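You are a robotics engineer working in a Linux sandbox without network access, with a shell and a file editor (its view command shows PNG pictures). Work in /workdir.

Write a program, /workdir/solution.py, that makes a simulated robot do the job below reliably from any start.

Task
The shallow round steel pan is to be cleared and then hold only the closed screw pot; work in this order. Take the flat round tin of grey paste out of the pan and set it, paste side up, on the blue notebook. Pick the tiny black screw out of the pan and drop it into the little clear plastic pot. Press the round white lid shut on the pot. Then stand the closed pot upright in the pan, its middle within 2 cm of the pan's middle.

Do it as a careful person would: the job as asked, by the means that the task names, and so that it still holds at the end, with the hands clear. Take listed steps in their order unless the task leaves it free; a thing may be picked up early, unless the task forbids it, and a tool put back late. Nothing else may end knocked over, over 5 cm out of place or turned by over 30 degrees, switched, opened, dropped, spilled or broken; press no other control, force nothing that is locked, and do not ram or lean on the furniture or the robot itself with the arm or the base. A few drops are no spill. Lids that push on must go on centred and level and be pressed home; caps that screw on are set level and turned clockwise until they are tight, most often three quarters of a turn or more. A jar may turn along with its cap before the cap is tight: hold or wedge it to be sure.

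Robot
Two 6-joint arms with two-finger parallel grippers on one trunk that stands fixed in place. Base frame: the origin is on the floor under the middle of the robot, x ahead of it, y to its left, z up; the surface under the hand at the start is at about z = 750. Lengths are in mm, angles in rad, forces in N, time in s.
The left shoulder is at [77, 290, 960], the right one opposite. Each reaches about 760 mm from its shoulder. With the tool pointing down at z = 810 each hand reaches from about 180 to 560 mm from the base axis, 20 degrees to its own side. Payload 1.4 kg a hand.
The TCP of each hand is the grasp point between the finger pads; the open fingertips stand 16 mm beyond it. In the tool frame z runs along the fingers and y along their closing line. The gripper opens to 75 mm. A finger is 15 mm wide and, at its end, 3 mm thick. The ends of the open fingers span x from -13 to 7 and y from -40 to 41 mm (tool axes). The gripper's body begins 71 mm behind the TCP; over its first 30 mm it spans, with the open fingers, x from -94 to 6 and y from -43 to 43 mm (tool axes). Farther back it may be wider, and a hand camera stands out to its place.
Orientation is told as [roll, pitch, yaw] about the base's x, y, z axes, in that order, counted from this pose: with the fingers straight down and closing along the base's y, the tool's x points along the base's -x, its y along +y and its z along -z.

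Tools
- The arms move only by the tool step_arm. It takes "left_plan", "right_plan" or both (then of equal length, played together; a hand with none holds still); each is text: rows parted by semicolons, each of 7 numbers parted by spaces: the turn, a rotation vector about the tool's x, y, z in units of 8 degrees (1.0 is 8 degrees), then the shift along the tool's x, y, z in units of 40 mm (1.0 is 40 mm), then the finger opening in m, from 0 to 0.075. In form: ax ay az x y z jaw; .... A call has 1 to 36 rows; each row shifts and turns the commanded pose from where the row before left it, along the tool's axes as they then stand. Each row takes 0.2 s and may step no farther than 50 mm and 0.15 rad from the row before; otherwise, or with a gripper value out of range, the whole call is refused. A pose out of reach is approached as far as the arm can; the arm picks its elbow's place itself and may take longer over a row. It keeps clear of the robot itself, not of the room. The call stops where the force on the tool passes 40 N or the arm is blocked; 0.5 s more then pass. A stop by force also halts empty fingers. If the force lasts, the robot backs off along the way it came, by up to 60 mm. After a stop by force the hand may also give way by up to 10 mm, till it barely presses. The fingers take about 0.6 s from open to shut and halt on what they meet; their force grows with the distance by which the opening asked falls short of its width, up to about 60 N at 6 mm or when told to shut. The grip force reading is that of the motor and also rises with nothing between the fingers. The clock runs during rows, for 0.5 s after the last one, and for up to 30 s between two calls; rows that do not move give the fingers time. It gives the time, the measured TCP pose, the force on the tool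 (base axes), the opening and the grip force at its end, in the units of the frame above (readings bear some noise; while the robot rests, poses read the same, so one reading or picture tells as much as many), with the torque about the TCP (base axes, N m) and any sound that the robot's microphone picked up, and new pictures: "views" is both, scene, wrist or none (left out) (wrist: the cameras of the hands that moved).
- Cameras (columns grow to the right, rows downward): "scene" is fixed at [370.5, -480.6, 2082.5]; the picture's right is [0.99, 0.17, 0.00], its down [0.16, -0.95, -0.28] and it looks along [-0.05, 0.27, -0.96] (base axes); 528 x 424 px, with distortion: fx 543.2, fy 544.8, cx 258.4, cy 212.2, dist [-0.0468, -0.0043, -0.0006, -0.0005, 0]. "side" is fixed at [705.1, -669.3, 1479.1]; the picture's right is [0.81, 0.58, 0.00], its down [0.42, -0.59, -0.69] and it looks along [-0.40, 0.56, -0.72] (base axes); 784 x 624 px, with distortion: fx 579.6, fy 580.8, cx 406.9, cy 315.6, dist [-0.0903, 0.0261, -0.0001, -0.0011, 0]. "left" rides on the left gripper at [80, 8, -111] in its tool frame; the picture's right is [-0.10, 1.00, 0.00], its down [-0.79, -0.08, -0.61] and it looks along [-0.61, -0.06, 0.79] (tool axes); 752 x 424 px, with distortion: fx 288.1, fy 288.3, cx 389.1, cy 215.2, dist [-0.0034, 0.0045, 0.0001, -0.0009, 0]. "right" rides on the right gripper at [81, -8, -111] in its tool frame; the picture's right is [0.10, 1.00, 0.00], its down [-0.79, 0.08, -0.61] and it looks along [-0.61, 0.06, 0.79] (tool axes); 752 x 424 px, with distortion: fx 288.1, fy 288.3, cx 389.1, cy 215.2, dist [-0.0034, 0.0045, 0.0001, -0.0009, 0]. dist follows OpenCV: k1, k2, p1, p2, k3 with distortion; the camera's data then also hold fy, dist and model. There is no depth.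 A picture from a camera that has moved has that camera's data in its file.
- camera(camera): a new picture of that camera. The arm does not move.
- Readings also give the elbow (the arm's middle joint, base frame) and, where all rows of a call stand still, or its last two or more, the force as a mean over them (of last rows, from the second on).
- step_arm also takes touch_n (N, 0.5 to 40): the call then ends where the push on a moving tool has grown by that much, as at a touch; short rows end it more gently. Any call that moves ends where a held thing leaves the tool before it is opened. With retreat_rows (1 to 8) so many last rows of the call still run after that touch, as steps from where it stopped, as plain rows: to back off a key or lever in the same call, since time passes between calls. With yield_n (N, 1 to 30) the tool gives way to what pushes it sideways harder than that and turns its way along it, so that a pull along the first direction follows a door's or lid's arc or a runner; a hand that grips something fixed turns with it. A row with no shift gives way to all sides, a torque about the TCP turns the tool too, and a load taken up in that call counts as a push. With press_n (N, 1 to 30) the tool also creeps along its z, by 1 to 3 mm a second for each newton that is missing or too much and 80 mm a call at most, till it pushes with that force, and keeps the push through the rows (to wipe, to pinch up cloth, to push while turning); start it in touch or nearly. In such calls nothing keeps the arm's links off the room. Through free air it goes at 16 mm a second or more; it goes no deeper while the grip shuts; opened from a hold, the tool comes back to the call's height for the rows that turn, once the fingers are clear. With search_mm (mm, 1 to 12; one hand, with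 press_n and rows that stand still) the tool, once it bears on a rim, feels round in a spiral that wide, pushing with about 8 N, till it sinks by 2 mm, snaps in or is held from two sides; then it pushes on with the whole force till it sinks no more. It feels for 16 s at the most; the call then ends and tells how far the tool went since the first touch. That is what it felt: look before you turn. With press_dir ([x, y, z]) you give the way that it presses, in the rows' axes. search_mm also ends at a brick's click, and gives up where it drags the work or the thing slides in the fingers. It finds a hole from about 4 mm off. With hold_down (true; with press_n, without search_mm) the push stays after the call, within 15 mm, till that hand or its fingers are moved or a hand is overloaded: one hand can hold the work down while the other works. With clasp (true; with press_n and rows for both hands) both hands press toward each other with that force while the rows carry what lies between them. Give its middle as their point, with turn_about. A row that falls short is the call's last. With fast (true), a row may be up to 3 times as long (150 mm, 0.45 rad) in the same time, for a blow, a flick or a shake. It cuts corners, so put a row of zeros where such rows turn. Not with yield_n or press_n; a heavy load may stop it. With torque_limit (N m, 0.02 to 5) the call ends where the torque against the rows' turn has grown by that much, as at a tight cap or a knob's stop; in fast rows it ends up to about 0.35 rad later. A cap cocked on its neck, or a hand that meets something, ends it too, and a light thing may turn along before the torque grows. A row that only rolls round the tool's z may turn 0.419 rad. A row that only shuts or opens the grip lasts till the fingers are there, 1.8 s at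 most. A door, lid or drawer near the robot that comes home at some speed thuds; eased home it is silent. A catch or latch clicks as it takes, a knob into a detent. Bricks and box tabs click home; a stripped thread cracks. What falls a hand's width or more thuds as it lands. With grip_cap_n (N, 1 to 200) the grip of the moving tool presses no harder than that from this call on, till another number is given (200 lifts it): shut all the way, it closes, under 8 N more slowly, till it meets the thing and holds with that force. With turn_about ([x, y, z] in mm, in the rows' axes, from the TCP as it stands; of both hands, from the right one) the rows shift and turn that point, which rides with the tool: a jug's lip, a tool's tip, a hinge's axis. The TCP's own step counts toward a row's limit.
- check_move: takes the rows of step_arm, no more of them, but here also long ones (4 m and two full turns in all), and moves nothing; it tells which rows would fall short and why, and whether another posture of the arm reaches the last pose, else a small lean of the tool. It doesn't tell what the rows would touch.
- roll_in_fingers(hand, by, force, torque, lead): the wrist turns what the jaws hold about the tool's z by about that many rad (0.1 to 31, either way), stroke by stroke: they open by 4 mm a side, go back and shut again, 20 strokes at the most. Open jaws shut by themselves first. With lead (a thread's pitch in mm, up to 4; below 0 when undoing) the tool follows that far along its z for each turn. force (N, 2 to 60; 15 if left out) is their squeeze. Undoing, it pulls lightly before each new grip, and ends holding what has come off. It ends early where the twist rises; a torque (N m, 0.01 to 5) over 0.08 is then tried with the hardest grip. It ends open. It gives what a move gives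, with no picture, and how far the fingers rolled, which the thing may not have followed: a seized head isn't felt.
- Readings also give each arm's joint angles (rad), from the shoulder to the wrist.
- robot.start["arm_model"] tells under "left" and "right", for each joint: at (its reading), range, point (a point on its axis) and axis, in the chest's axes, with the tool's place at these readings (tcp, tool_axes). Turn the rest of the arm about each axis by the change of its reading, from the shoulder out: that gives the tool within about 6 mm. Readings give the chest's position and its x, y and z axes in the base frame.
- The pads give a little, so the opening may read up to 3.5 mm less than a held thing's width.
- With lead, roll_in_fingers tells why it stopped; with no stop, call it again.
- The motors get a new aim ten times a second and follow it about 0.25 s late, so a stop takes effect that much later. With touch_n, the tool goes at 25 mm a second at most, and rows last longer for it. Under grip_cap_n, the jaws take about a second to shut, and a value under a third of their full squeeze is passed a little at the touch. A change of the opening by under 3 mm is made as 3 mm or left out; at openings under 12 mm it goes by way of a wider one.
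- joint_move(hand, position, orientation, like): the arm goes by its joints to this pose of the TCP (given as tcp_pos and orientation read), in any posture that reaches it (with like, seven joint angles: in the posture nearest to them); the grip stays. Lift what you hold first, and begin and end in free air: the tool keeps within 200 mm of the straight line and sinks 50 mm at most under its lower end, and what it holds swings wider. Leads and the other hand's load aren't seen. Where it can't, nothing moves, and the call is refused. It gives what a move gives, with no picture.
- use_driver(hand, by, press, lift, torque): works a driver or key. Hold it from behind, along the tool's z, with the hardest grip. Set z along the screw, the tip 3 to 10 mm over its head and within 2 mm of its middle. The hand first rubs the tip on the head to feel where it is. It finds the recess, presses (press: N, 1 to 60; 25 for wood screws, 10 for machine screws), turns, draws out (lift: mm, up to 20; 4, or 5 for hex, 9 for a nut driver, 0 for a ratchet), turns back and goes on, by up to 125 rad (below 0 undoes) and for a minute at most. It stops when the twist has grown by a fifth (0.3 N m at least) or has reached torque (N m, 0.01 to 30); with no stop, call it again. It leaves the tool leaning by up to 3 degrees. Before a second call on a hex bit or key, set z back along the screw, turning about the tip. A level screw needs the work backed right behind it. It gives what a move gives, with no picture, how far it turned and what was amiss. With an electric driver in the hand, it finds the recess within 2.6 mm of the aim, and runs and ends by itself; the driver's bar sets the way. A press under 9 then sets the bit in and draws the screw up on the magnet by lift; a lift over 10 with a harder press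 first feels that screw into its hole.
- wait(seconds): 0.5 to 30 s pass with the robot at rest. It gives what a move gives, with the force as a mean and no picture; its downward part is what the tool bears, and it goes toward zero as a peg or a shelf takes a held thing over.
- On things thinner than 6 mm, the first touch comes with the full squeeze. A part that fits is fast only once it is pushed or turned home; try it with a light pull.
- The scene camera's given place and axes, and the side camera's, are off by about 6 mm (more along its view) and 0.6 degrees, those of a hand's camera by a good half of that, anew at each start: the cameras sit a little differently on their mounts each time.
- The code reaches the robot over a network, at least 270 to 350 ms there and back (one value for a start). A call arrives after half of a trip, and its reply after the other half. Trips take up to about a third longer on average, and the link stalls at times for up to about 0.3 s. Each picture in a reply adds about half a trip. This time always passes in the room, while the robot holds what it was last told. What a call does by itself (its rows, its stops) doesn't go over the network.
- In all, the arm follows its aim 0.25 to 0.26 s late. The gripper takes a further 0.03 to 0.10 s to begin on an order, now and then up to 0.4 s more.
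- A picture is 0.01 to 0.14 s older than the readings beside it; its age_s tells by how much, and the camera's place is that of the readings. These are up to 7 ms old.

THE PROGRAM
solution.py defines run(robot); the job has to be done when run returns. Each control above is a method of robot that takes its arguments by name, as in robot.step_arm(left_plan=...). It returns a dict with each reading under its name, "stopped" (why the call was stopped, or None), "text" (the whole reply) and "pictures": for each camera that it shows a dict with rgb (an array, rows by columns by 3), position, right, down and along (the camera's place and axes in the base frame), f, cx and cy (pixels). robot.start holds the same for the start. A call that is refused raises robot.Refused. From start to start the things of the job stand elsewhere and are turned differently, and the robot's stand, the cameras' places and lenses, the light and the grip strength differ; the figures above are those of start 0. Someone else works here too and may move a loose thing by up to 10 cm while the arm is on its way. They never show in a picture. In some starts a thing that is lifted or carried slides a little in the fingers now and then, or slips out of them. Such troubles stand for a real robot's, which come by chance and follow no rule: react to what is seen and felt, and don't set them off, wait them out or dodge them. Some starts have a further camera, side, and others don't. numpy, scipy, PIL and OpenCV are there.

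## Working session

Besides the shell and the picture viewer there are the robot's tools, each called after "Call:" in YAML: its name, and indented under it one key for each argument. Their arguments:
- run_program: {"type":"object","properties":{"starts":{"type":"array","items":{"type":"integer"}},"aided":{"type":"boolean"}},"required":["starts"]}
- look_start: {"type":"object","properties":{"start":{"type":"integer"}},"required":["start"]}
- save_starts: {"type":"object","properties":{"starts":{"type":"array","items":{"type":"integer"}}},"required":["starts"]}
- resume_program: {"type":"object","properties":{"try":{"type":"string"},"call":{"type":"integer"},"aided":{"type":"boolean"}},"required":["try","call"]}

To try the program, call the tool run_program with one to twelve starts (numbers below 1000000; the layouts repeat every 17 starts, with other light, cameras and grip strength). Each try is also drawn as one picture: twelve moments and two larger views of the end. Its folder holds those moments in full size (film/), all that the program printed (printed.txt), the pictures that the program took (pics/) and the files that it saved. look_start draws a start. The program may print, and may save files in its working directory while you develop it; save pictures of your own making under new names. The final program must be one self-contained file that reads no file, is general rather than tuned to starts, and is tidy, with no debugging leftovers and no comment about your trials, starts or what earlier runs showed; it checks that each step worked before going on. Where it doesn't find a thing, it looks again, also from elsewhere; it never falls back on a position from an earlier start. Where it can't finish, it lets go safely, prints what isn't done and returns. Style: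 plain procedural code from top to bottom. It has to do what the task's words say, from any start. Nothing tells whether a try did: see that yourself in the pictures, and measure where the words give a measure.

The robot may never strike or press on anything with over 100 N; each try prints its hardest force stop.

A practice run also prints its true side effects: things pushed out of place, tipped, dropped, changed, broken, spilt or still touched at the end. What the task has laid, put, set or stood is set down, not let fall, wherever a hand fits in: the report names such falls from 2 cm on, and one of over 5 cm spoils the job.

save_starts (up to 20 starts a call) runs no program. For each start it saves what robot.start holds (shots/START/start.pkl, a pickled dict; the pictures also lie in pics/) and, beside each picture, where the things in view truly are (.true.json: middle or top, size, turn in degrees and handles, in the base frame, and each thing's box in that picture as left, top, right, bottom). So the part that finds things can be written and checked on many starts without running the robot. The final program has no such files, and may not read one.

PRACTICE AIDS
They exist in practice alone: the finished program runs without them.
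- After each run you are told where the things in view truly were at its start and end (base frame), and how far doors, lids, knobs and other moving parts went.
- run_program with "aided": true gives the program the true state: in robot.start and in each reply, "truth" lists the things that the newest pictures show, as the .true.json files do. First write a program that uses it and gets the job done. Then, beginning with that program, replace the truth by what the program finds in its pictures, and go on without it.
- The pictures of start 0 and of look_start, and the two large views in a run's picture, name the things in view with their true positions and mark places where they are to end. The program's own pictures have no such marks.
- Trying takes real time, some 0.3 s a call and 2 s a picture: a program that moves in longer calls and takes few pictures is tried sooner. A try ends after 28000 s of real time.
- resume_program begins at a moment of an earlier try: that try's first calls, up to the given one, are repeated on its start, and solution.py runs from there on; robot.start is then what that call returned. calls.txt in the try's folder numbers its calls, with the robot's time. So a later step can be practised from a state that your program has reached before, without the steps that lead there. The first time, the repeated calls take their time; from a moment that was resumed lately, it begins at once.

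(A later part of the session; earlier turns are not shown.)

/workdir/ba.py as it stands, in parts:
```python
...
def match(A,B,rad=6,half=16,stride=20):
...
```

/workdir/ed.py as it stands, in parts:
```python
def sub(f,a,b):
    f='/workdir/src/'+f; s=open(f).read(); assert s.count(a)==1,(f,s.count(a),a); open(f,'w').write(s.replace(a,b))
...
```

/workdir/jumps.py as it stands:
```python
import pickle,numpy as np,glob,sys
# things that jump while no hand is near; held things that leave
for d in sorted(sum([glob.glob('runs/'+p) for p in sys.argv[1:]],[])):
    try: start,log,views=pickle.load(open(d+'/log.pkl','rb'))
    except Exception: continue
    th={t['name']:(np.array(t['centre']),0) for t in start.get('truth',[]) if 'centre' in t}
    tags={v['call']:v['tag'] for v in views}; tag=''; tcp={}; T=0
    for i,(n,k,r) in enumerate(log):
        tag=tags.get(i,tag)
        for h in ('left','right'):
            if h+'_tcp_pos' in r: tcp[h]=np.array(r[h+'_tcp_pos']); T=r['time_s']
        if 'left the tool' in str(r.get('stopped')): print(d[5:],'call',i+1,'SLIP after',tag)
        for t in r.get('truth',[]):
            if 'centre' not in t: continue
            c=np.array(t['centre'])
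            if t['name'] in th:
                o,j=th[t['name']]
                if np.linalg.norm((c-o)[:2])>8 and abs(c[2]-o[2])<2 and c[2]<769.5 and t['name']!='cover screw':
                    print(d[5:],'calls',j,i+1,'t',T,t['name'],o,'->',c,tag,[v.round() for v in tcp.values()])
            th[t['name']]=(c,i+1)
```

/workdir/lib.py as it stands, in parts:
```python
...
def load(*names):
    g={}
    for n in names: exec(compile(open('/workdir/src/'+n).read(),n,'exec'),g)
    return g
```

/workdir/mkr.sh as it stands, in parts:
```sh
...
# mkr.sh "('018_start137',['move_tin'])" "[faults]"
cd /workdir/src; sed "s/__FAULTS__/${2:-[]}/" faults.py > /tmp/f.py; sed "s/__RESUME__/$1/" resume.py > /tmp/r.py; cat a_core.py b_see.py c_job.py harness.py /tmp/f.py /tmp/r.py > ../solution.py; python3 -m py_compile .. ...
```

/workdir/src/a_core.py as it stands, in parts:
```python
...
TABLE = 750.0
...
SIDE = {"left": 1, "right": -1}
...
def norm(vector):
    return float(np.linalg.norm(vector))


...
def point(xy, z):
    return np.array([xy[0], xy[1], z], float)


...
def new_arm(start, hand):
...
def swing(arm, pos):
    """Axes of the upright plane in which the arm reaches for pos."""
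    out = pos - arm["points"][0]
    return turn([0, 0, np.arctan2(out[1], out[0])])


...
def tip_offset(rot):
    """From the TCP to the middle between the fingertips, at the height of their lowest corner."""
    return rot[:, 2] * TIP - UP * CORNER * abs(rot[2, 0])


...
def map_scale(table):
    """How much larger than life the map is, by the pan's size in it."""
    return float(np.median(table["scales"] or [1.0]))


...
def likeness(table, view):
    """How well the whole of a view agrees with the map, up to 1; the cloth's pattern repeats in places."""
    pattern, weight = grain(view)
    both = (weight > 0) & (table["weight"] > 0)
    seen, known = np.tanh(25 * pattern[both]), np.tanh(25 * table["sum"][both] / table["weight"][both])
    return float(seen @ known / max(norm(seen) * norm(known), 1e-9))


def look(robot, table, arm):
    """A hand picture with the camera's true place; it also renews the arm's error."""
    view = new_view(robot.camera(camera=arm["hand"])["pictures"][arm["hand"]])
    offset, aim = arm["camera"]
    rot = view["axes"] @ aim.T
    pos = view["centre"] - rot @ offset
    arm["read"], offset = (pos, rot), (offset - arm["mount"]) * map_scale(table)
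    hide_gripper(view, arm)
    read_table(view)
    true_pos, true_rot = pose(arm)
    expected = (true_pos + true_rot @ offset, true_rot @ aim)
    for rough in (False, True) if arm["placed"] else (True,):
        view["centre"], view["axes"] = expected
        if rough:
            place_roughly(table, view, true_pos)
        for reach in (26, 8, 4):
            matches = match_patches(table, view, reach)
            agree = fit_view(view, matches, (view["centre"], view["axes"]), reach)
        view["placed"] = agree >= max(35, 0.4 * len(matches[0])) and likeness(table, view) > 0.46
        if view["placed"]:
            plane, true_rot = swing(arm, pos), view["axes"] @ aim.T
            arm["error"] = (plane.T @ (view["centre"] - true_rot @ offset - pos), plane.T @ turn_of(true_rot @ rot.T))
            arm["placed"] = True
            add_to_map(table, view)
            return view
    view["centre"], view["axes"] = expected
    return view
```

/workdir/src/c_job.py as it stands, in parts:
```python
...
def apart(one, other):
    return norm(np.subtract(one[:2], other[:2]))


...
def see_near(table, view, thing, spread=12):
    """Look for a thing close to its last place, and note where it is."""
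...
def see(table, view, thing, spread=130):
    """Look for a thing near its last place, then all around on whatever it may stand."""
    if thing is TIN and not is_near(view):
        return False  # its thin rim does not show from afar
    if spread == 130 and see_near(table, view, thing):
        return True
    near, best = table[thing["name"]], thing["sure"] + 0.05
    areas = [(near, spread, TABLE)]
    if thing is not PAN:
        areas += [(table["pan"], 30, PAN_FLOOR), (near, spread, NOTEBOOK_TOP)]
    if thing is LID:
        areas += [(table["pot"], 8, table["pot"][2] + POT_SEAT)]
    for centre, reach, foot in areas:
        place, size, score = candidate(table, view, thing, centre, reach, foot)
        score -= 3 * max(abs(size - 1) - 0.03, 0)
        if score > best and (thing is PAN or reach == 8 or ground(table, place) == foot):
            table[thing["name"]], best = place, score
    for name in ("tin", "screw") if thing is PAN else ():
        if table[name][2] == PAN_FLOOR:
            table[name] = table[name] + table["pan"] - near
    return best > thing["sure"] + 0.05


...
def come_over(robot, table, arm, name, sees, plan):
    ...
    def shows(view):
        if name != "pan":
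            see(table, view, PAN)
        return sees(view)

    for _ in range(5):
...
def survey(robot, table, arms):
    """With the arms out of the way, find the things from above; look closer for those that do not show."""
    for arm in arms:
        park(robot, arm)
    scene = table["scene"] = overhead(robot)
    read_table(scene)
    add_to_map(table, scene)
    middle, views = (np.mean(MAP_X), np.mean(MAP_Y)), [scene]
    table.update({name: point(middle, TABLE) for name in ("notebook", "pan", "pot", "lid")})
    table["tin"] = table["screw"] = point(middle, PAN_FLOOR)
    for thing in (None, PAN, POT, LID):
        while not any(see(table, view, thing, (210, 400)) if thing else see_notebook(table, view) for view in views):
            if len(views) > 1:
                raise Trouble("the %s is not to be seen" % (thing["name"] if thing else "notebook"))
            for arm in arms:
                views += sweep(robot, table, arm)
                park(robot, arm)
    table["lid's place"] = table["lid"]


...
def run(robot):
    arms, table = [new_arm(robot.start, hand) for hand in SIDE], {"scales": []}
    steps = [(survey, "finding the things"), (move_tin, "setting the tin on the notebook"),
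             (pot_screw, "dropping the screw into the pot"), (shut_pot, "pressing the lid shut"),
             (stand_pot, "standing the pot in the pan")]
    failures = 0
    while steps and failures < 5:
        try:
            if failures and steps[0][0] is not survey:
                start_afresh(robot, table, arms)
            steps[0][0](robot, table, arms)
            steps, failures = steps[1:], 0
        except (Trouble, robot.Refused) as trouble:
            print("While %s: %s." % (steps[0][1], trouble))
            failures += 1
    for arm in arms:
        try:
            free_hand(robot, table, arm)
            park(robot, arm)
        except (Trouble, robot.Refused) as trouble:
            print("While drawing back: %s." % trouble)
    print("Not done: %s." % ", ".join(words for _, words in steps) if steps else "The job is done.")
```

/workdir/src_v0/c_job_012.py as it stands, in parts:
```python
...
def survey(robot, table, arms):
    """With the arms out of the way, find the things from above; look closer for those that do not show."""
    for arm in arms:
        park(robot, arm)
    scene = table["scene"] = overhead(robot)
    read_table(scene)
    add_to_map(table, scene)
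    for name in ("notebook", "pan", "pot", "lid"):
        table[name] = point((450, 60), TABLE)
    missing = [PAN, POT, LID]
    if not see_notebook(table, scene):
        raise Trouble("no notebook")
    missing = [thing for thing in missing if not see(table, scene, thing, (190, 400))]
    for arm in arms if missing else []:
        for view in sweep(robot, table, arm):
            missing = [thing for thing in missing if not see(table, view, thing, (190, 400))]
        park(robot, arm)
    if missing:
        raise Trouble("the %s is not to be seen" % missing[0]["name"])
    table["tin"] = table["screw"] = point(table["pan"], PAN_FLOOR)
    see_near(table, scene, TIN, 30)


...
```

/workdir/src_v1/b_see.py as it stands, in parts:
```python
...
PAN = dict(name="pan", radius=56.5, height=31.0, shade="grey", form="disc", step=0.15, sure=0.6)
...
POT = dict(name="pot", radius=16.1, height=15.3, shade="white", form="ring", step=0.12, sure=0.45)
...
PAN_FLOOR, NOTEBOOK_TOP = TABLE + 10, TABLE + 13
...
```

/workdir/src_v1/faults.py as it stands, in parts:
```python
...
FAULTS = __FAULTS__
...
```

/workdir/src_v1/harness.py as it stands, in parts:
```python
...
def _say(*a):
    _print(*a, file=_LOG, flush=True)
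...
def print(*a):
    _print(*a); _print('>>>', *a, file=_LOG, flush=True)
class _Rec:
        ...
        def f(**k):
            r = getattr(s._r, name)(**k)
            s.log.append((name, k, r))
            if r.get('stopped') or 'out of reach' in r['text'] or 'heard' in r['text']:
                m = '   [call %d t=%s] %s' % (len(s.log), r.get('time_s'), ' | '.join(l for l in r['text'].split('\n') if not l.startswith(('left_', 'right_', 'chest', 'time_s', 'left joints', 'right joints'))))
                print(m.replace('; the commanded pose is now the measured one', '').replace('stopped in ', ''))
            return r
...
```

```bash
cd /workdir && grep -h "pan 12" runs/022_start112/trace.txt | head -3; python3 - <<'E'
import pickle,glob,sys,numpy as np
np.set_printoptions(precision=1,suppress=True,linewidth=200)
exec(open('/workdir/src/a_core.py').read())
def seq(pats):
  for d in sorted(sum([glob.glob('/workdir/runs/'+p) for p in pats],[])):
    try: start,log,views=pickle.load(open(d+'/log.pkl','rb'))
    except Exception: continue
    s=''
    for v in views:
        if 'seat_lid' not in v['tag']: continue
        t=v['tag'].split('/')[-1]
        if t=='seat_lid':
            P=swing(new_arm(start,v['hand']),v['pose'][0]); f=P.T@(v['pose'][0]+tip_offset(v['pose'][1])-v['pose'][1]@v['load']['offset']-v['places']['pot'])
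            s+=' (%s%.1f %.1f)'%('S ' if 'search_mm' in log[v['call']-1][1] else '',f[0],f[2])
        else: s+={'visit':' V','settle':'s'}[t]
    pr=[k['press_n'] for n,k,r in log if 'press_n' in k and 'search_mm' not in k]
    print(d[14:],s,pr)
seq(['022*']); print(); seq(['017*','020*','021*'])
E
```

```text
        pan 12 foot 750 -> [416.6 -41.4] r1.021 s0.49
        pan 12 foot 750 -> [419.6 -39.8] r1.040 s0.73
022_start101  Vss (-0.4 17.2) [12, 18]
022_start110  Vsssssss (-1.0 18.6) [12, 18]
022_start111  Vsssss (-0.1 20.6) (-1.1 18.0) [12, 18]
022_start112  Vsssssss (-1.6 18.7) [12, 18, 24, 30]
022_start115  V V V V V []
022_start122  Vsss (-2.0 18.3) [12, 18]
022_start127  Vssss (1.4 19.7) (0.3 17.5) [12, 18, 24]
022_start139  Vssssssss (0.5 21.1) (-0.1 18.7) [12, 18]
022_start140  Vsssss (0.5 20.8) (-2.1 17.5) [12]
022_start141  Vsssss (0.3 19.2) (-0.0 18.4) [12, 18]

017_start110 ssss (0.0 16.8) [12, 18]
017_start119 ssssss (0.8 19.5) (-0.3 16.7) [12, 18]
017_start120 sss (0.1 20.6) (-0.5 17.1) [12, 18]
017_start121 ss (0.7 18.4) [12]
017_start122 ssss (2.2 20.8) (1.1 20.7) (S 0.6 17.0) []
017_start123 sssssssssssss (-0.2 18.4) [12, 18]
017_start124 sssss (-0.3 17.7) [12, 18]
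017_start125 sssss (0.7 18.6) [12, 18]
017_start126 sssss (-0.1 18.8) [12, 18]
017_start127 ssssss (1.2 20.6) (1.1 20.4) (S 4.4 16.1) [12, 18, 24]
017_start128 ssssss (-1.2 17.6) [12, 18]
017_start129 ssss (-1.0 17.7) [12, 18]
020_start138  []
020_start139 ssssss (2.1 21.2) (1.9 21.2)sss (1.7 21.1) (1.3 21.0)sss (0.9 21.6) (0.8 21.6) (S 2.4 19.0)sss (0.2 17.7) [12, 18, 24, 30, 12, 18]
020_start140 ssss (1.5 20.4) (-1.3 17.0) [12, 18]
020_start141  []
020_start142 ss (1.4 18.3) [12, 18]
020_start143 sssss (-0.1 20.3) (0.4 20.2) (S 1.7 15.9) [12, 18, 24]
020_start144 ss (-0.5 16.8) [12, 18]
020_start145  []
021_start138 sssssss (1.3 18.6) [12, 18]
021_start141 ssssss (0.5 20.7) (-0.8 18.7) [12, 18]
021_start145 ssss (-0.3 17.8) [12, 18, 24]
021_start146 ssssssss (-0.6 17.9) [12, 18]
021_start147 sssss (0.1 20.2) (-0.1 18.0) [12, 18]
021_start148  []
021_start149 ssss (1.1 18.6) [12, 18, 24]
021_start150 ssssss (0.7 17.0) [12, 18]
```

```bash
cd /workdir && python3 - <<'E'
from ed import *
sub('a_core.py','np.median(table["scales"] or [1.0])','np.median(table["scales"])')
sub('c_job.py','{"scales": []}','{"scales": [1.0]}')
sub('a_core.py','''        view["placed"] = agree >= max(35, 0.4 * len(matches[0])) and likeness(table, view) > 0.46
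''','''        view["placed"] = agree >= 25 and likeness(table, view) > (0.46 if agree >= max(35, 0.4 * len(matches[0])) else 0.7)
''')
E
./mk.sh a_core.py b_see.py c_job.py harness.py
```

```text
(no output)
```

Call:
run_program:
  starts: [151,152,153,154,155,156,157,158,159,160,161,162]
  aided: false

```text
start 151: the program ran to its end; ended at 289 s after 111 calls; force stops 0; side effects: none; picture: runs/023_start151/film.png
truly, at the start (base frame, mm): thermal paste tin middle [400.0, 3.0, 766.0], turned 90.0 degrees; notebook middle [400.0, -195.0, 757.0], turned 104.0 degrees; screw pot middle [464.0, 245.0, 761.0], turned 114.0 degrees; parts dish top [400.0, 20.0, 760.0], turned 90.0 degrees; screw pot lid middle [320.0, 140.0, 754.0], turned 90.0 degrees; steel parts dish middle [400.0, 20.0, 766.0], turned 90.0 degrees; paste spreader middle [560.0, -82.0, 754.0], turned 94.0 degrees; laptop charging plug middle [635.0, 239.0, 755.0], turned -180.0 degrees; charger lead middle [620.0, 449.0, 753.0]
truly, at the end (base frame, mm): thermal paste tin middle [399.0, -191.0, 769.0], turned 36.0 degrees; notebook middle [400.0, -195.0, 757.0], turned 104.0 degrees; screw pot middle [401.0, 19.0, 771.0], turned 105.0 degrees; parts dish top [400.0, 20.0, 761.0], turned 90.0 degrees; cleaning cloth middle [565.0, -342.0, 751.0], its own corners [[645.0, -381.0, 751.0], [644.0, -381.0, 752.0], [485.0, -377.0, 752.0], [486.0, -378.0, 751.0]], 54% lying open; test button middle [590.0, 562.0, 785.0], slid to -0.0 (shut 0.0, open 2.0); drive tester middle [575.0, 625.0, 768.0], turned 90.0 degrees; erase button middle [614.0, 562.0, 785.0], slid to -0.0 (shut 0.0, open 2.0); charger lead middle [620.0, 449.0, 753.0]
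truly, parts that move: test button slides from 0 (shut) to 2 (open) mm: -0 at the start, -0 to -0 on the way, -0 at the end; erase button slides from 0 (shut) to 2 (open) mm: -0 at the start, -0 to -0 on the way, -0 at the end
   [call 93 t=240.7] heard: snap
The job is done.
cpu 22

start 152: the program ran to its end; ended at 338 s after 134 calls; force stops 0; side effects: none; picture: runs/023_start152/film.png
truly, at the start (base frame, mm): thermal paste tin middle [500.0, 3.0, 766.0], turned 90.0 degrees; notebook middle [364.0, -145.0, 756.0], turned -82.0 degrees; screw pot middle [527.0, 300.0, 761.0], turned 109.0 degrees; parts dish top [500.0, 20.0, 760.0], turned 90.0 degrees; steel parts dish middle [500.0, 20.0, 766.0], turned 90.0 degrees; screw pot lid middle [420.0, 140.0, 754.0], turned 90.0 degrees; paste spreader middle [660.0, -83.0, 754.0], turned 94.0 degrees
truly, at the end (base frame, mm): thermal paste tin middle [364.0, -151.0, 769.0], turned 83.0 degrees; notebook middle [364.0, -145.0, 756.0], turned -82.0 degrees; screw pot middle [500.0, 20.0, 771.0], turned 79.0 degrees; parts dish top [500.0, 20.0, 761.0], turned 90.0 degrees; cleaning cloth middle [665.0, -342.0, 751.0], its own corners [[745.0, -381.0, 751.0], [743.0, -381.0, 752.0], [585.0, -377.0, 752.0], [586.0, -378.0, 751.0]], 54% lying open
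truly, parts that move: test button slides from 0 (shut) to 2 (open) mm: -0 at the start, -0 to -0 on the way, -0 at the end; erase button slides from 0 (shut) to 2 (open) mm: -0 at the start, -0 to -0 on the way, -0 at the end
   [call 113 t=283.1] heard: snap
The job is done.
cpu 29

start 153: the program ran to its end; ended at 295 s after 116 calls; force stops 0; side effects: none; picture: runs/023_start153/film.png
truly, at the start (base frame, mm): thermal paste tin middle [450.0, -47.0, 766.0], turned 90.0 degrees; notebook middle [377.0, -351.0, 756.0], turned -63.0 degrees; screw pot middle [487.0, 154.0, 761.0], turned 17.0 degrees; parts dish top [450.0, -30.0, 760.0], turned 90.0 degrees; screw pot lid middle [370.0, 90.0, 754.0], turned 90.0 degrees; steel parts dish middle [450.0, -30.0, 766.0], turned 90.0 degrees; paste spreader middle [610.0, -133.0, 754.0], turned 94.0 degrees; laptop charging plug middle [685.0, 189.0, 755.0], turned -180.0 degrees
truly, at the end (base frame, mm): thermal paste tin middle [380.0, -351.0, 769.0], turned -1.0 degrees; notebook middle [377.0, -351.0, 756.0], turned -63.0 degrees; screw pot middle [451.0, -31.0, 771.0], turned -5.0 degrees; parts dish top [450.0, -30.0, 761.0], turned 90.0 degrees; test button middle [640.0, 512.0, 785.0], slid to -0.0 (shut 0.0, open 2.0); cleaning cloth middle [615.0, -392.0, 751.0], its own corners [[695.0, -431.0, 751.0], [693.0, -431.0, 752.0], [535.0, -427.0, 752.0], [536.0, -428.0, 751.0]], 54% lying open; drive tester middle [625.0, 575.0, 768.0], turned 90.0 degrees; erase button middle [664.0, 512.0, 785.0], slid to -0.0 (shut 0.0, open 2.0)
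truly, parts that move: test button slides from 0 (shut) to 2 (open) mm: -0 at the start, -0 to -0 on the way, -0 at the end; erase button slides from 0 (shut) to 2 (open) mm: -0 at the start, -0 to -0 on the way, -0 at the end
   [call 98 t=246.7] heard: snap
The job is done.
cpu 25

start 154: the program ran to its end; ended at 289 s after 109 calls; force stops 0; side effects: none; picture: runs/023_start154/film.png
truly, at the start (base frame, mm): thermal paste tin middle [400.0, -47.0, 766.0], turned 90.0 degrees; notebook middle [306.0, -187.0, 756.0], turned 92.0 degrees; screw pot middle [381.0, 141.0, 761.0], turned -68.0 degrees; parts dish top [400.0, -30.0, 760.0], turned 90.0 degrees; screw pot lid middle [320.0, 90.0, 754.0], turned 90.0 degrees; steel parts dish middle [400.0, -30.0, 766.0], turned 90.0 degrees; paste spreader middle [560.0, -132.0, 754.0], turned 94.0 degrees; laptop charging plug middle [635.0, 189.0, 755.0], turned -180.0 degrees; cleaning cloth middle [565.0, -392.0, 751.0], its own corners [[645.0, -431.0, 751.0], [644.0, -431.0, 752.0], [485.0, -427.0, 752.0], [486.0, -428.0, 751.0]], 54% lying open
truly, at the end (base frame, mm): thermal paste tin middle [305.0, -183.0, 769.0], turned 48.0 degrees; notebook middle [306.0, -187.0, 756.0], turned 92.0 degrees; screw pot middle [401.0, -31.0, 771.0], turned -84.0 degrees; parts dish top [400.0, -30.0, 761.0], turned 90.0 degrees; cleaning cloth middle [565.0, -392.0, 751.0], its own corners [[645.0, -431.0, 751.0], [644.0, -431.0, 752.0], [485.0, -427.0, 752.0], [486.0, -428.0, 751.0]], 54% lying open; drive tester middle [575.0, 575.0, 768.0], turned 90.0 degrees; charger lead middle [620.0, 399.0, 753.0]
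truly, parts that move: test button slides from 0 (shut) to 2 (open) mm: -0 at the start, -0 to -0 on the way, -0 at the end; erase button slides from 0 (shut) to 2 (open) mm: -0 at the start, -0 to -0 on the way, -0 at the end
   [call 93 t=243.5] heard: snap
The job is done.
cpu 24

start 155: the program ran to its end; ended at 380 s after 148 calls; force stops 0; side effects: none; picture: runs/023_start155/film.png
truly, at the start (base frame, mm): thermal paste tin middle [400.0, 3.0, 766.0], turned 90.0 degrees; notebook middle [303.0, -222.0, 756.0], turned 74.0 degrees; screw pot middle [352.0, 205.0, 761.0], turned 57.0 degrees; parts dish top [400.0, 20.0, 760.0], turned 90.0 degrees; screw pot lid middle [320.0, 140.0, 754.0], turned 90.0 degrees; steel parts dish middle [400.0, 20.0, 766.0], turned 90.0 degrees; paste spreader middle [560.0, -83.0, 754.0], turned 94.0 degrees; laptop charging plug middle [635.0, 239.0, 755.0], turned -180.0 degrees; cleaning cloth middle [565.0, -342.0, 751.0], its own corners [[645.0, -381.0, 751.0], [643.0, -381.0, 752.0], [485.0, -377.0, 752.0], [486.0, -378.0, 751.0]], 54% lying open; charger lead middle [621.0, 448.0, 753.0]
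truly, at the end (base frame, mm): thermal paste tin middle [301.0, -218.0, 769.0], turned 37.0 degrees; notebook middle [303.0, -222.0, 756.0], turned 74.0 degrees; screw pot middle [403.0, 18.0, 771.0], turned 41.0 degrees; parts dish top [400.0, 20.0, 761.0], turned 90.0 degrees; cleaning cloth middle [565.0, -342.0, 751.0], its own corners [[645.0, -381.0, 751.0], [643.0, -381.0, 752.0], [485.0, -377.0, 752.0], [486.0, -378.0, 751.0]], 54% lying open; test button middle [590.0, 562.0, 785.0], slid to -0.0 (shut 0.0, open 2.0); charger lead middle [621.0, 448.0, 753.0]; erase button middle [614.0, 562.0, 785.0], slid to -0.0 (shut 0.0, open 2.0); drive tester middle [575.0, 625.0, 768.0], turned 90.0 degrees
truly, parts that move: test button slides from 0 (shut) to 2 (open) mm: -0 at the start, -0 to -0 on the way, -0 at the end; erase button slides from 0 (shut) to 2 (open) mm: -0 at the start, -0 to -0 on the way, -0 at the end
   [call 104 t=264.1] heard: snap
While standing the pot in the pan: the pot hangs by the very edge of its lid.
The job is done.
cpu 31

start 156: the program ran to its end; ended at 385 s after 162 calls; force stops 0; side effects: none; picture: runs/023_start156/film.png
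truly, at the start (base frame, mm): thermal paste tin middle [400.0, 3.0, 766.0], turned 90.0 degrees; notebook middle [337.0, -263.0, 756.0], turned -104.0 degrees; screw pot middle [485.0, 252.0, 761.0], turned 25.0 degrees; parts dish top [400.0, 20.0, 760.0], turned 90.0 degrees; screw pot lid middle [320.0, 140.0, 754.0], turned 90.0 degrees; steel parts dish middle [400.0, 20.0, 766.0], turned 90.0 degrees; laptop charging plug middle [635.0, 239.0, 755.0], turned -180.0 degrees; cleaning cloth middle [565.0, -342.0, 751.0], its own corners [[645.0, -381.0, 751.0], [643.0, -381.0, 752.0], [485.0, -377.0, 752.0], [486.0, -378.0, 751.0]], 54% lying open; charger lead middle [621.0, 448.0, 753.0]; test button middle [590.0, 562.0, 785.0], slid to -0.0 (shut 0.0, open 2.0); erase button middle [614.0, 562.0, 785.0], slid to -0.0 (shut 0.0, open 2.0); paste spreader middle [560.0, -83.0, 754.0], turned 94.0 degrees
truly, at the end (base frame, mm): thermal paste tin middle [335.0, -266.0, 769.0], turned 24.0 degrees; notebook middle [337.0, -263.0, 756.0], turned -104.0 degrees; screw pot middle [398.0, 22.0, 771.0], turned -8.0 degrees; parts dish top [400.0, 20.0, 761.0], turned 90.0 degrees; cleaning cloth middle [565.0, -342.0, 751.0], its own corners [[645.0, -381.0, 751.0], [643.0, -381.0, 752.0], [485.0, -377.0, 752.0], [486.0, -378.0, 751.0]], 54% lying open; test button middle [590.0, 562.0, 785.0], slid to -0.0 (shut 0.0, open 2.0); charger lead middle [621.0, 448.0, 753.0]; drive tester middle [575.0, 625.0, 768.0], turned 90.0 degrees
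truly, parts that move: test button slides from 0 (shut) to 2 (open) mm: -0 at the start, -0 to -0 on the way, -0 at the end; erase button slides from 0 (shut) to 2 (open) mm: -0 at the start, -0 to -0 on the way, -0 at the end
   [call 143 t=335.7] heard: snap
The job is done.
cpu 33

start 157: the program ran to its end; ended at 324 s after 128 calls; force stops 0; side effects: none; picture: runs/023_start157/film.png
truly, at the start (base frame, mm): thermal paste tin middle [450.0, 3.0, 766.0], turned 90.0 degrees; notebook middle [430.0, -174.0, 757.0], turned 92.0 degrees; screw pot middle [529.0, 238.0, 761.0], turned 35.0 degrees; parts dish top [450.0, 20.0, 760.0], turned 90.0 degrees; screw pot lid middle [370.0, 140.0, 754.0], turned 90.0 degrees; steel parts dish middle [450.0, 20.0, 766.0], turned 90.0 degrees; paste spreader middle [610.0, -82.0, 754.0], turned 94.0 degrees; laptop charging plug middle [685.0, 239.0, 755.0], turned -180.0 degrees
truly, at the end (base frame, mm): thermal paste tin middle [428.0, -173.0, 769.0], turned 42.0 degrees; notebook middle [430.0, -174.0, 757.0], turned 92.0 degrees; screw pot middle [448.0, 22.0, 771.0], turned 6.0 degrees; parts dish top [450.0, 20.0, 761.0], turned 90.0 degrees; cleaning cloth middle [615.0, -342.0, 751.0], its own corners [[695.0, -381.0, 751.0], [694.0, -381.0, 752.0], [535.0, -377.0, 752.0], [536.0, -378.0, 751.0]], 54% lying open; charger lead middle [670.0, 449.0, 753.0]
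truly, parts that move: test button slides from 0 (shut) to 2 (open) mm: -0 at the start, -0 to -0 on the way, -0 at the end; erase button slides from 0 (shut) to 2 (open) mm: -0 at the start, -0 to -0 on the way, -0 at the end
   [call 104 t=262.8] heard: snap
The job is done.
cpu 25

start 158: the program ran to its end; ended at 314 s after 120 calls; force stops 0; side effects: none; picture: runs/023_start158/film.png
truly, at the start (base frame, mm): thermal paste tin middle [500.0, 53.0, 766.0], turned 90.0 degrees; notebook middle [460.0, -205.0, 756.0], turned 78.0 degrees; screw pot middle [466.0, 297.0, 761.0], turned 84.0 degrees; parts dish top [500.0, 70.0, 760.0], turned 90.0 degrees; screw pot lid middle [420.0, 190.0, 754.0], turned 90.0 degrees; steel parts dish middle [500.0, 70.0, 766.0], turned 90.0 degrees; paste spreader middle [660.0, -32.0, 754.0], turned 94.0 degrees
truly, at the end (base frame, mm): thermal paste tin middle [462.0, -202.0, 769.0], turned 35.0 degrees; notebook middle [460.0, -205.0, 756.0], turned 78.0 degrees; screw pot middle [498.0, 71.0, 771.0], turned 56.0 degrees; parts dish top [500.0, 70.0, 761.0], turned 90.0 degrees
truly, parts that move: test button slides from 0 (shut) to 2 (open) mm: -0 at the start, -0 to -0 on the way, -0 at the end; erase button slides from 0 (shut) to 2 (open) mm: -0 at the start, -0 to -0 on the way, -0 at the end
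   [call 99 t=259.5] heard: snap
The job is done.
cpu 24

start 159: the program ran to its end; ended at 301 s after 120 calls; force stops 0; side effects: none; picture: runs/023_start159/film.png
truly, at the start (base frame, mm): thermal paste tin middle [500.0, 3.0, 766.0], turned 90.0 degrees; notebook middle [420.0, -182.0, 756.0], turned -102.0 degrees; screw pot middle [481.0, 178.0, 761.0], turned -119.0 degrees; parts dish top [500.0, 20.0, 760.0], turned 90.0 degrees; screw pot lid middle [420.0, 140.0, 754.0], turned 90.0 degrees; steel parts dish middle [500.0, 20.0, 766.0], turned 90.0 degrees; paste spreader middle [660.0, -83.0, 754.0], turned 94.0 degrees; laptop charging plug middle [735.0, 239.0, 755.0], turned -180.0 degrees
truly, at the end (base frame, mm): thermal paste tin middle [420.0, -185.0, 769.0], turned 44.0 degrees; notebook middle [420.0, -182.0, 756.0], turned -102.0 degrees; screw pot middle [502.0, 18.0, 771.0], turned -138.0 degrees; parts dish top [500.0, 20.0, 761.0], turned 90.0 degrees
   [call 100 t=249.2] heard: snap
The job is done.
cpu 26

start 160: the program ran to its end; ended at 290 s after 117 calls; force stops 0; side effects: none; picture: runs/023_start160/film.png
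truly, at the start (base frame, mm): thermal paste tin middle [450.0, 53.0, 766.0], turned 90.0 degrees; notebook middle [333.0, -190.0, 756.0], turned -140.0 degrees; screw pot middle [442.0, 242.0, 761.0], turned -157.0 degrees; parts dish top [450.0, 70.0, 760.0], turned 90.0 degrees; screw pot lid middle [370.0, 190.0, 754.0], turned 90.0 degrees; steel parts dish middle [450.0, 70.0, 766.0], turned 90.0 degrees; paste spreader middle [610.0, -33.0, 754.0], turned 94.0 degrees; cleaning cloth middle [615.0, -292.0, 751.0], its own corners [[695.0, -331.0, 751.0], [693.0, -331.0, 752.0], [535.0, -327.0, 752.0], [536.0, -328.0, 751.0]], 54% lying open; laptop charging plug middle [685.0, 289.0, 755.0], turned -180.0 degrees
truly, at the end (base frame, mm): thermal paste tin middle [331.0, -190.0, 769.0], turned 43.0 degrees; notebook middle [333.0, -190.0, 756.0], turned -140.0 degrees; screw pot middle [452.0, 70.0, 771.0], turned -178.0 degrees; parts dish top [450.0, 70.0, 761.0], turned 90.0 degrees; cleaning cloth middle [615.0, -292.0, 751.0], its own corners [[695.0, -331.0, 751.0], [693.0, -331.0, 752.0], [535.0, -327.0, 752.0], [536.0, -328.0, 751.0]], 54% lying open; screw pot lid middle [452.0, 69.0, 781.0], turned 79.0 degrees; steel parts dish middle [450.0, 70.0, 766.0], turned 90.0 degrees
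   [call 101 t=246.6] heard: snap
The job is done.
cpu 25

start 161: the program ran to its end; ended at 337 s after 129 calls; force stops 0; side effects: none; picture: runs/023_start161/film.png
truly, at the start (base frame, mm): thermal paste tin middle [500.0, 3.0, 766.0], turned 90.0 degrees; notebook middle [430.0, -187.0, 756.0], turned 70.0 degrees; screw pot middle [480.0, 240.0, 761.0], turned -52.0 degrees; parts dish top [500.0, 20.0, 760.0], turned 90.0 degrees; screw pot lid middle [420.0, 140.0, 754.0], turned 90.0 degrees; steel parts dish middle [500.0, 20.0, 766.0], turned 90.0 degrees; cleaning cloth middle [665.0, -342.0, 751.0], its own corners [[745.0, -381.0, 751.0], [744.0, -381.0, 752.0], [585.0, -377.0, 752.0], [586.0, -378.0, 751.0]], 54% lying open
truly, at the end (base frame, mm): thermal paste tin middle [431.0, -185.0, 769.0], turned 43.0 degrees; notebook middle [430.0, -187.0, 756.0], turned 70.0 degrees; screw pot middle [500.0, 21.0, 771.0], turned -78.0 degrees; parts dish top [500.0, 20.0, 761.0], turned 90.0 degrees
truly, parts that move: test button slides from 0 (shut) to 2 (open) mm: -0 at the start, -0 to -0 on the way, -0 at the end; erase button slides from 0 (shut) to 2 (open) mm: -0 at the start, -0 to -0 on the way, -0 at the end
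   [call 112 t=290.0] heard: snap
The job is done.
cpu 28

start 162: the program ran to its end; ended at 286 s after 111 calls; force stops 0; side effects: none; picture: runs/023_start162/film.png
truly, at the start (base frame, mm): thermal paste tin middle [450.0, 3.0, 766.0], turned 90.0 degrees; notebook middle [393.0, -265.0, 756.0], turned -48.0 degrees; screw pot middle [438.0, 131.0, 761.0], turned -119.0 degrees; parts dish top [450.0, 20.0, 760.0], turned 90.0 degrees; screw pot lid middle [370.0, 140.0, 754.0], turned 90.0 degrees; steel parts dish middle [450.0, 20.0, 766.0], turned 90.0 degrees; paste spreader middle [610.0, -83.0, 754.0], turned 94.0 degrees; cleaning cloth middle [615.0, -342.0, 751.0], its own corners [[695.0, -381.0, 751.0], [693.0, -381.0, 752.0], [535.0, -377.0, 752.0], [536.0, -378.0, 751.0]], 54% lying open; laptop charging plug middle [685.0, 239.0, 755.0], turned -180.0 degrees
truly, at the end (base frame, mm): thermal paste tin middle [395.0, -265.0, 769.0], turned 29.0 degrees; notebook middle [393.0, -265.0, 756.0], turned -48.0 degrees; screw pot middle [450.0, 20.0, 771.0], turned -130.0 degrees; parts dish top [450.0, 20.0, 761.0], turned 90.0 degrees; cleaning cloth middle [615.0, -342.0, 751.0], its own corners [[695.0, -381.0, 751.0], [693.0, -381.0, 752.0], [535.0, -377.0, 752.0], [536.0, -378.0, 751.0]], 54% lying open; test button middle [640.0, 562.0, 785.0], slid to -0.0 (shut 0.0, open 2.0); drive tester middle [625.0, 625.0, 768.0], turned 90.0 degrees; erase button middle [664.0, 562.0, 785.0], slid to -0.0 (shut 0.0, open 2.0)
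truly, parts that move: test button slides from 0 (shut) to 2 (open) mm: -0 at the start, -0 to -0 on the way, -0 at the end; erase button slides from 0 (shut) to 2 (open) mm: -0 at the start, -0 to -0 on the way, -0 at the end
   [call 95 t=242.5] heard: snap
The job is done.
cpu 23
```

```bash
cd /workdir && cat > an43.py <<'E'
import pickle,glob,sys,numpy as np
exec(open('/workdir/src/a_core.py').read())
for d in sorted(sum([glob.glob('/workdir/runs/'+p) for p in sys.argv[1:]],[])):
    try: start,log,views=pickle.load(open(d+'/log.pkl','rb'))
    except Exception: continue
    s=''
    for v in views:
        if 'seat_lid' not in v['tag']: continue
        t=v['tag'].split('/')[-1]
        if t=='seat_lid':
            P=swing(new_arm(start,v['hand']),v['pose'][0]); f=P.T@(v['pose'][0]+tip_offset(v['pose'][1])-v['pose'][1]@v['load']['offset']-v['places']['pot'])
            s+=' (%s%.1f %.1f)'%('S ' if 'search_mm' in log[v['call']-1][1] else '',f[0],f[2])
        else: s+={'visit':' V','settle':'s'}[t]
    pr=[k['press_n'] for n,k,r in log if 'press_n' in k and 'search_mm' not in k]
    F=max(np.linalg.norm(r[h+'_contact_force']) for n,k,r in log for h in SIDE if h+'_contact_force' in r and 'press_n' not in k)
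    print(d[14:],s,pr,'F %.0f'%F)
E
python3 an43.py '023*'; grep -c UNPLACED runs/023*/trace.txt | grep -v ':0'; grep -h "spot n" runs/023*/trace.txt | awk '{print $2,$3,$NF}' | sort | awk '{k=$1" "$2; a[k]=a[k]" "substr($3,2)} END{for(k in a) print k,a[k]}'
```

```text
023_start151  Vsssss (0.3 20.5) (-0.3 18.6) [12, 18, 24] F 11
023_start152  Vsssss (1.1 20.1) (-0.4 17.7) [12, 18] F 13
023_start153  Vsss (-1.0 19.9) (-0.6 19.4) (-2.4 17.5) [12, 18] F 10
023_start154  Vsssss (-0.1 20.7) (-0.5 20.5) (-1.4 16.8) [12, 18] F 10
023_start155  Vssss (-1.3 20.3) (-1.4 20.2) (-1.8 20.0) Vsss (0.8 20.1) (-1.0 17.7) [12, 18] F 8
023_start156  Vssssss (-1.5 20.8) (-1.4 20.8) (-1.0 20.6) Vssssssss (1.5 21.0) (-0.0 20.3) (-1.4 17.2) [12, 18] F 12
023_start157  Vssssss (-0.5 20.9) (-2.3 18.1) [12, 18, 24] F 12
023_start158  Vsss (-0.2 20.1) [12, 18] F 11
023_start159  Vssssssss (0.2 21.8) (-2.3 17.5) [12, 18] F 13
023_start160  Vssssssss (1.3 21.4) (-1.3 17.4) [12, 18] F 13
023_start161  Vsssss (1.6 20.3) (0.1 17.2) [12, 18] F 11
023_start162  Vsssss (0.5 20.2) (-1.3 17.5) [12, 18] F 15
n2 12  0.36 0.40 0.41 0.41 0.42 0.43 0.48 0.48 0.55 0.58 0.58 0.70
n2 43  0.00 0.01 0.01 0.01 0.01 0.01 0.02 0.02 0.02 0.03 0.03 0.04 0.17 0.19 0.23 0.28 0.28 0.29 0.34 0.35 0.35 0.39 0.42 0.46
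```

View /workdir/runs/023_start155/film.png

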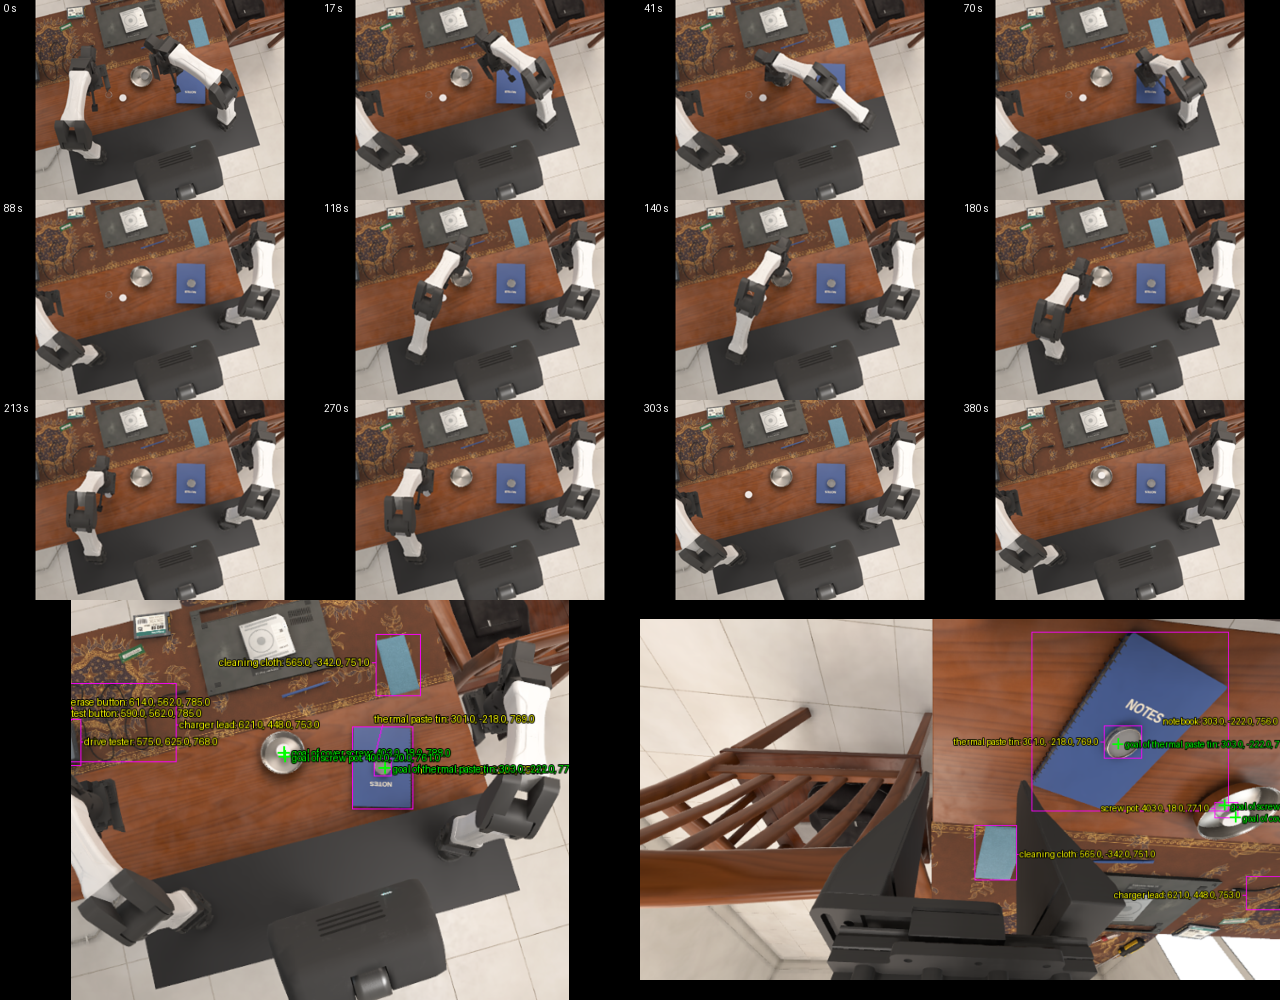

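```bash
cd /workdir && python3 jumps.py '00*_start5' '01*_start5' '02*' 2>&1 | cut -c1-220 | head -20; cat runs/006_start5/calls.txt | wc -l; grep -n "def run" -A32 runs/006_start5/solution.py | head -60 | cut -c1-140
```

```text
006_start5 calls 22 23 t 59.3 screw pot [466. 297. 761.] -> [376. 331. 761.] screw pot 860 [array([469., 295., 812.]), array([ 272., -429.,  976.])]
020_start139 calls 140 141 t 366.4 screw pot [489. 251. 761.] -> [479. 252. 761.] shut_pot/seat_lid [array([485., 251., 810.]), array([ 274., -436.,  976.])]
35
375:def run(robot):
376-    arms = {h: new_arm(robot.start, h) for h in SIDE}
377-    for h, arm in arms.items():
378-        move(robot, arm, [270, SIDE[h] * 430, 970], attitude(0, 0), stride=40)
379-    r = robot.camera(camera='scene')
380-    th = {t['name']: np.array(t.get('centre', t.get('top'))) for t in robot.start['truth']+r['truth']}
381-    th['steel parts dish']=th['parts dish']
382-    table = {'scene': new_view(r['pictures']['scene'])}
383-    read_table(table['scene']); add_to_map(table, table['scene'])
384-    def shot(arm, tag):
385-        TAG[0] = tag
386-        v = look(robot, table, arm)
387-        print(tag, v['placed'], v['agree'], arm['error'][0], np.degrees(arm['error'][1]), pose(arm)[0])
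388-    def over(arm, name, zs, heading=None, jaw=75, back=0):
389-        xy = th[name]; hd = radial(arm, xy) if heading is None else heading
390-        rot = attitude(hd, lean_for(arm, xy, hd, (780, 830)))
391-        for z in zs:
392-            arm['jaw'] = jaw
393-            move(robot, arm, point(xy, z), rot, exact=True); shot(arm, name + ' %d' % z)
394-    for h in ('right', 'left'):
395-        arm = arms[h]
396-        arm['jaw']=0
397-        move(robot, arm, [420, SIDE[h] * 160, 920], attitude(-SIDE[h] * 15, -8)); shot(arm, 'survey')
398-        arm['jaw']=75
399-        move(robot, arm, [330, SIDE[h] * 150, 900], attitude(-SIDE[h] * 15, -12)); shot(arm, 'survey2')
400-        if h == 'right':
401-            over(arm, 'thermal paste tin', (850, 815), 65, 56)
402-            move(robot, arm, pose(arm)[0] + 30 * UP, pose(arm)[1])
403-            over(arm, 'notebook', (840,))
404-        else:
405-            over(arm, 'screw pot', (860, 812), jaw=60)
406-            over(arm, 'screw pot lid', (830, 795), jaw=55)
407-            move(robot, arm, pose(arm)[0] + 50 * UP, pose(arm)[1])
--
435:def run(robot):
436-    rec = _Rec(robot); t = _tm.process_time()
437-    np.set_printoptions(precision=1, suppress=True, linewidth=200)
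438-    try:
439-        _run(rec)
440-    except Exception:
441-        _tb.print_exc(); print(_tb.format_exc())
442-    print('cpu', round(_tm.process_time() - t))
443-    _pk.dump((robot.start, rec.log, VIEWS), open('log.pkl', 'wb'))
```

```bash
cd /workdir && python3 - <<'E'
from ed import *
sub('c_job.py','''    for name in ("tin", "screw") if thing is PAN else ():
        if table[name][2] == PAN_FLOOR:
            table[name] = table[name] + table["pan"] - near
''','''    for content in ("tin", "screw") if thing in (PAN, POT) else ():
        if apart(table[content], near) < thing["radius"]:
            table[content] = table[content] + table[thing["name"]] - near
''')
sub('c_job.py','''    """Look for a thing near its last place, then all around on whatever it may stand."""''','''    """Look for a thing near its last place, then all around on whatever it may stand; its contents go with it."""''')
sub('c_job.py','''    table.update({name: point(middle, TABLE) for name in ("notebook", "pan", "pot", "lid")})
    table["tin"] = table["screw"] = point(middle, PAN_FLOOR)
''','''    table.update({name: point(middle, TABLE) for name in ("notebook", "pan", "pot", "lid", "tin", "screw")})
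''')
sub('c_job.py','''    table["lid's place"] = table["lid"]
''','''    table["tin"] = table["screw"] = point(table["pan"], PAN_FLOOR)
    table["lid's place"] = table["lid"]
''')
sub('c_job.py','''        see(table, view, PAN)
        see_near(table, view, POT)
''','''        see(table, view, PAN)
        see(table, view, POT)
''')
sub('a_core.py','''        view["placed"] = agree >= 25 and likeness(table, view) > (0.46 if agree >= max(35, 0.4 * len(matches[0])) else 0.7)
''','''        most_agree = agree >= max(35, 0.4 * len(matches[0]))
        view["placed"] = agree >= 25 and likeness(table, view) > (0.46 if most_agree else 0.7)
''')
E
cat >> src/faults.py <<'E'
_fsc = find_screw
def find_screw(robot, table, arm):
    if 'move full pot' in FAULTS and apart(table['screw'], table['pot']) < 1:
        FAULTS.remove('move full pot')
        a = np.random.default_rng(int(abs(table['pot'][0]) * 1000)).uniform(0, 6.28); d = 95 * np.array([np.cos(a), np.sin(a), 0])
        table['screw'] = table['pot'] = table['pot'] + d
        _say('>>> INJECTED shift of full pot', d)
    return _fsc(robot, table, arm)
E
awk 'length>120{print FILENAME":"FNR": "$0}' src/a_core.py src/b_see.py src/c_job.py; python3 - <<'E'
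import glob,re,numpy as np
# how often does a wide pot search in hand views give a false hit?
a=[]
for f in glob.glob('/workdir/runs/02[013]*/trace.txt'):
    for l in open(f):
        m=re.match(r'\s+pot (\d+) foot (\d+) -> \[.*\] r([\d.]+) s([-\d.]+)',l)
        if m and int(m[1])>=130: a.append((int(m[2]),float(m[3]),float(m[4])))
a=np.array(a); s=a[:,2]-3*np.maximum(abs(a[:,1]-1)-0.03,0)
print(len(a),np.sort(s[a[:,0]==750]).round(2))
E
```

```text
src/a_core.py:68:            "bias": np.zeros(6), "sense": np.zeros(6), "jaw": 75.0, "mount": np.zeros(3), "error": (np.zeros(3), np.zeros(3)),
src/a_core.py:389:         jacobian = (pins @ np.concatenate([slide, np.cross(ray[:, None], slide)], 2) * trust[:, None, None]).reshape(-1, 6)
src/b_see.py:53:     """Middle of a thing's circle within spread (x, y) of near, its size against the true one, and how much of it shows."""
src/c_job.py:307:                 see_near(table, settle(robot, table, arm, lambda: point(table[name], top[2] + 5), rot, 1.5, 3.5), thing, 8)):
src/c_job.py:351:     rot = come_over(robot, table, arm, "notebook", lambda view: see_notebook(table, view), lambda place: facing(arm, place))
src/c_job.py:354:     if not (see_notebook(table, view) and see_near(table, view, TIN) and depth_inside(table["cover"], table["tin"]) > 22):
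src/c_job.py:453:     load.update({"thing": SHUT_POT, "from": table["pot"], "offset": load["offset"] + pose(arm)[1].T @ ((POT_SEAT - 1) * UP)})
32 [0.05 0.07 0.08 0.08 0.09 0.11 0.12 0.12 0.7  0.92 0.94 0.95 0.97 0.98
 0.98 0.99]
```

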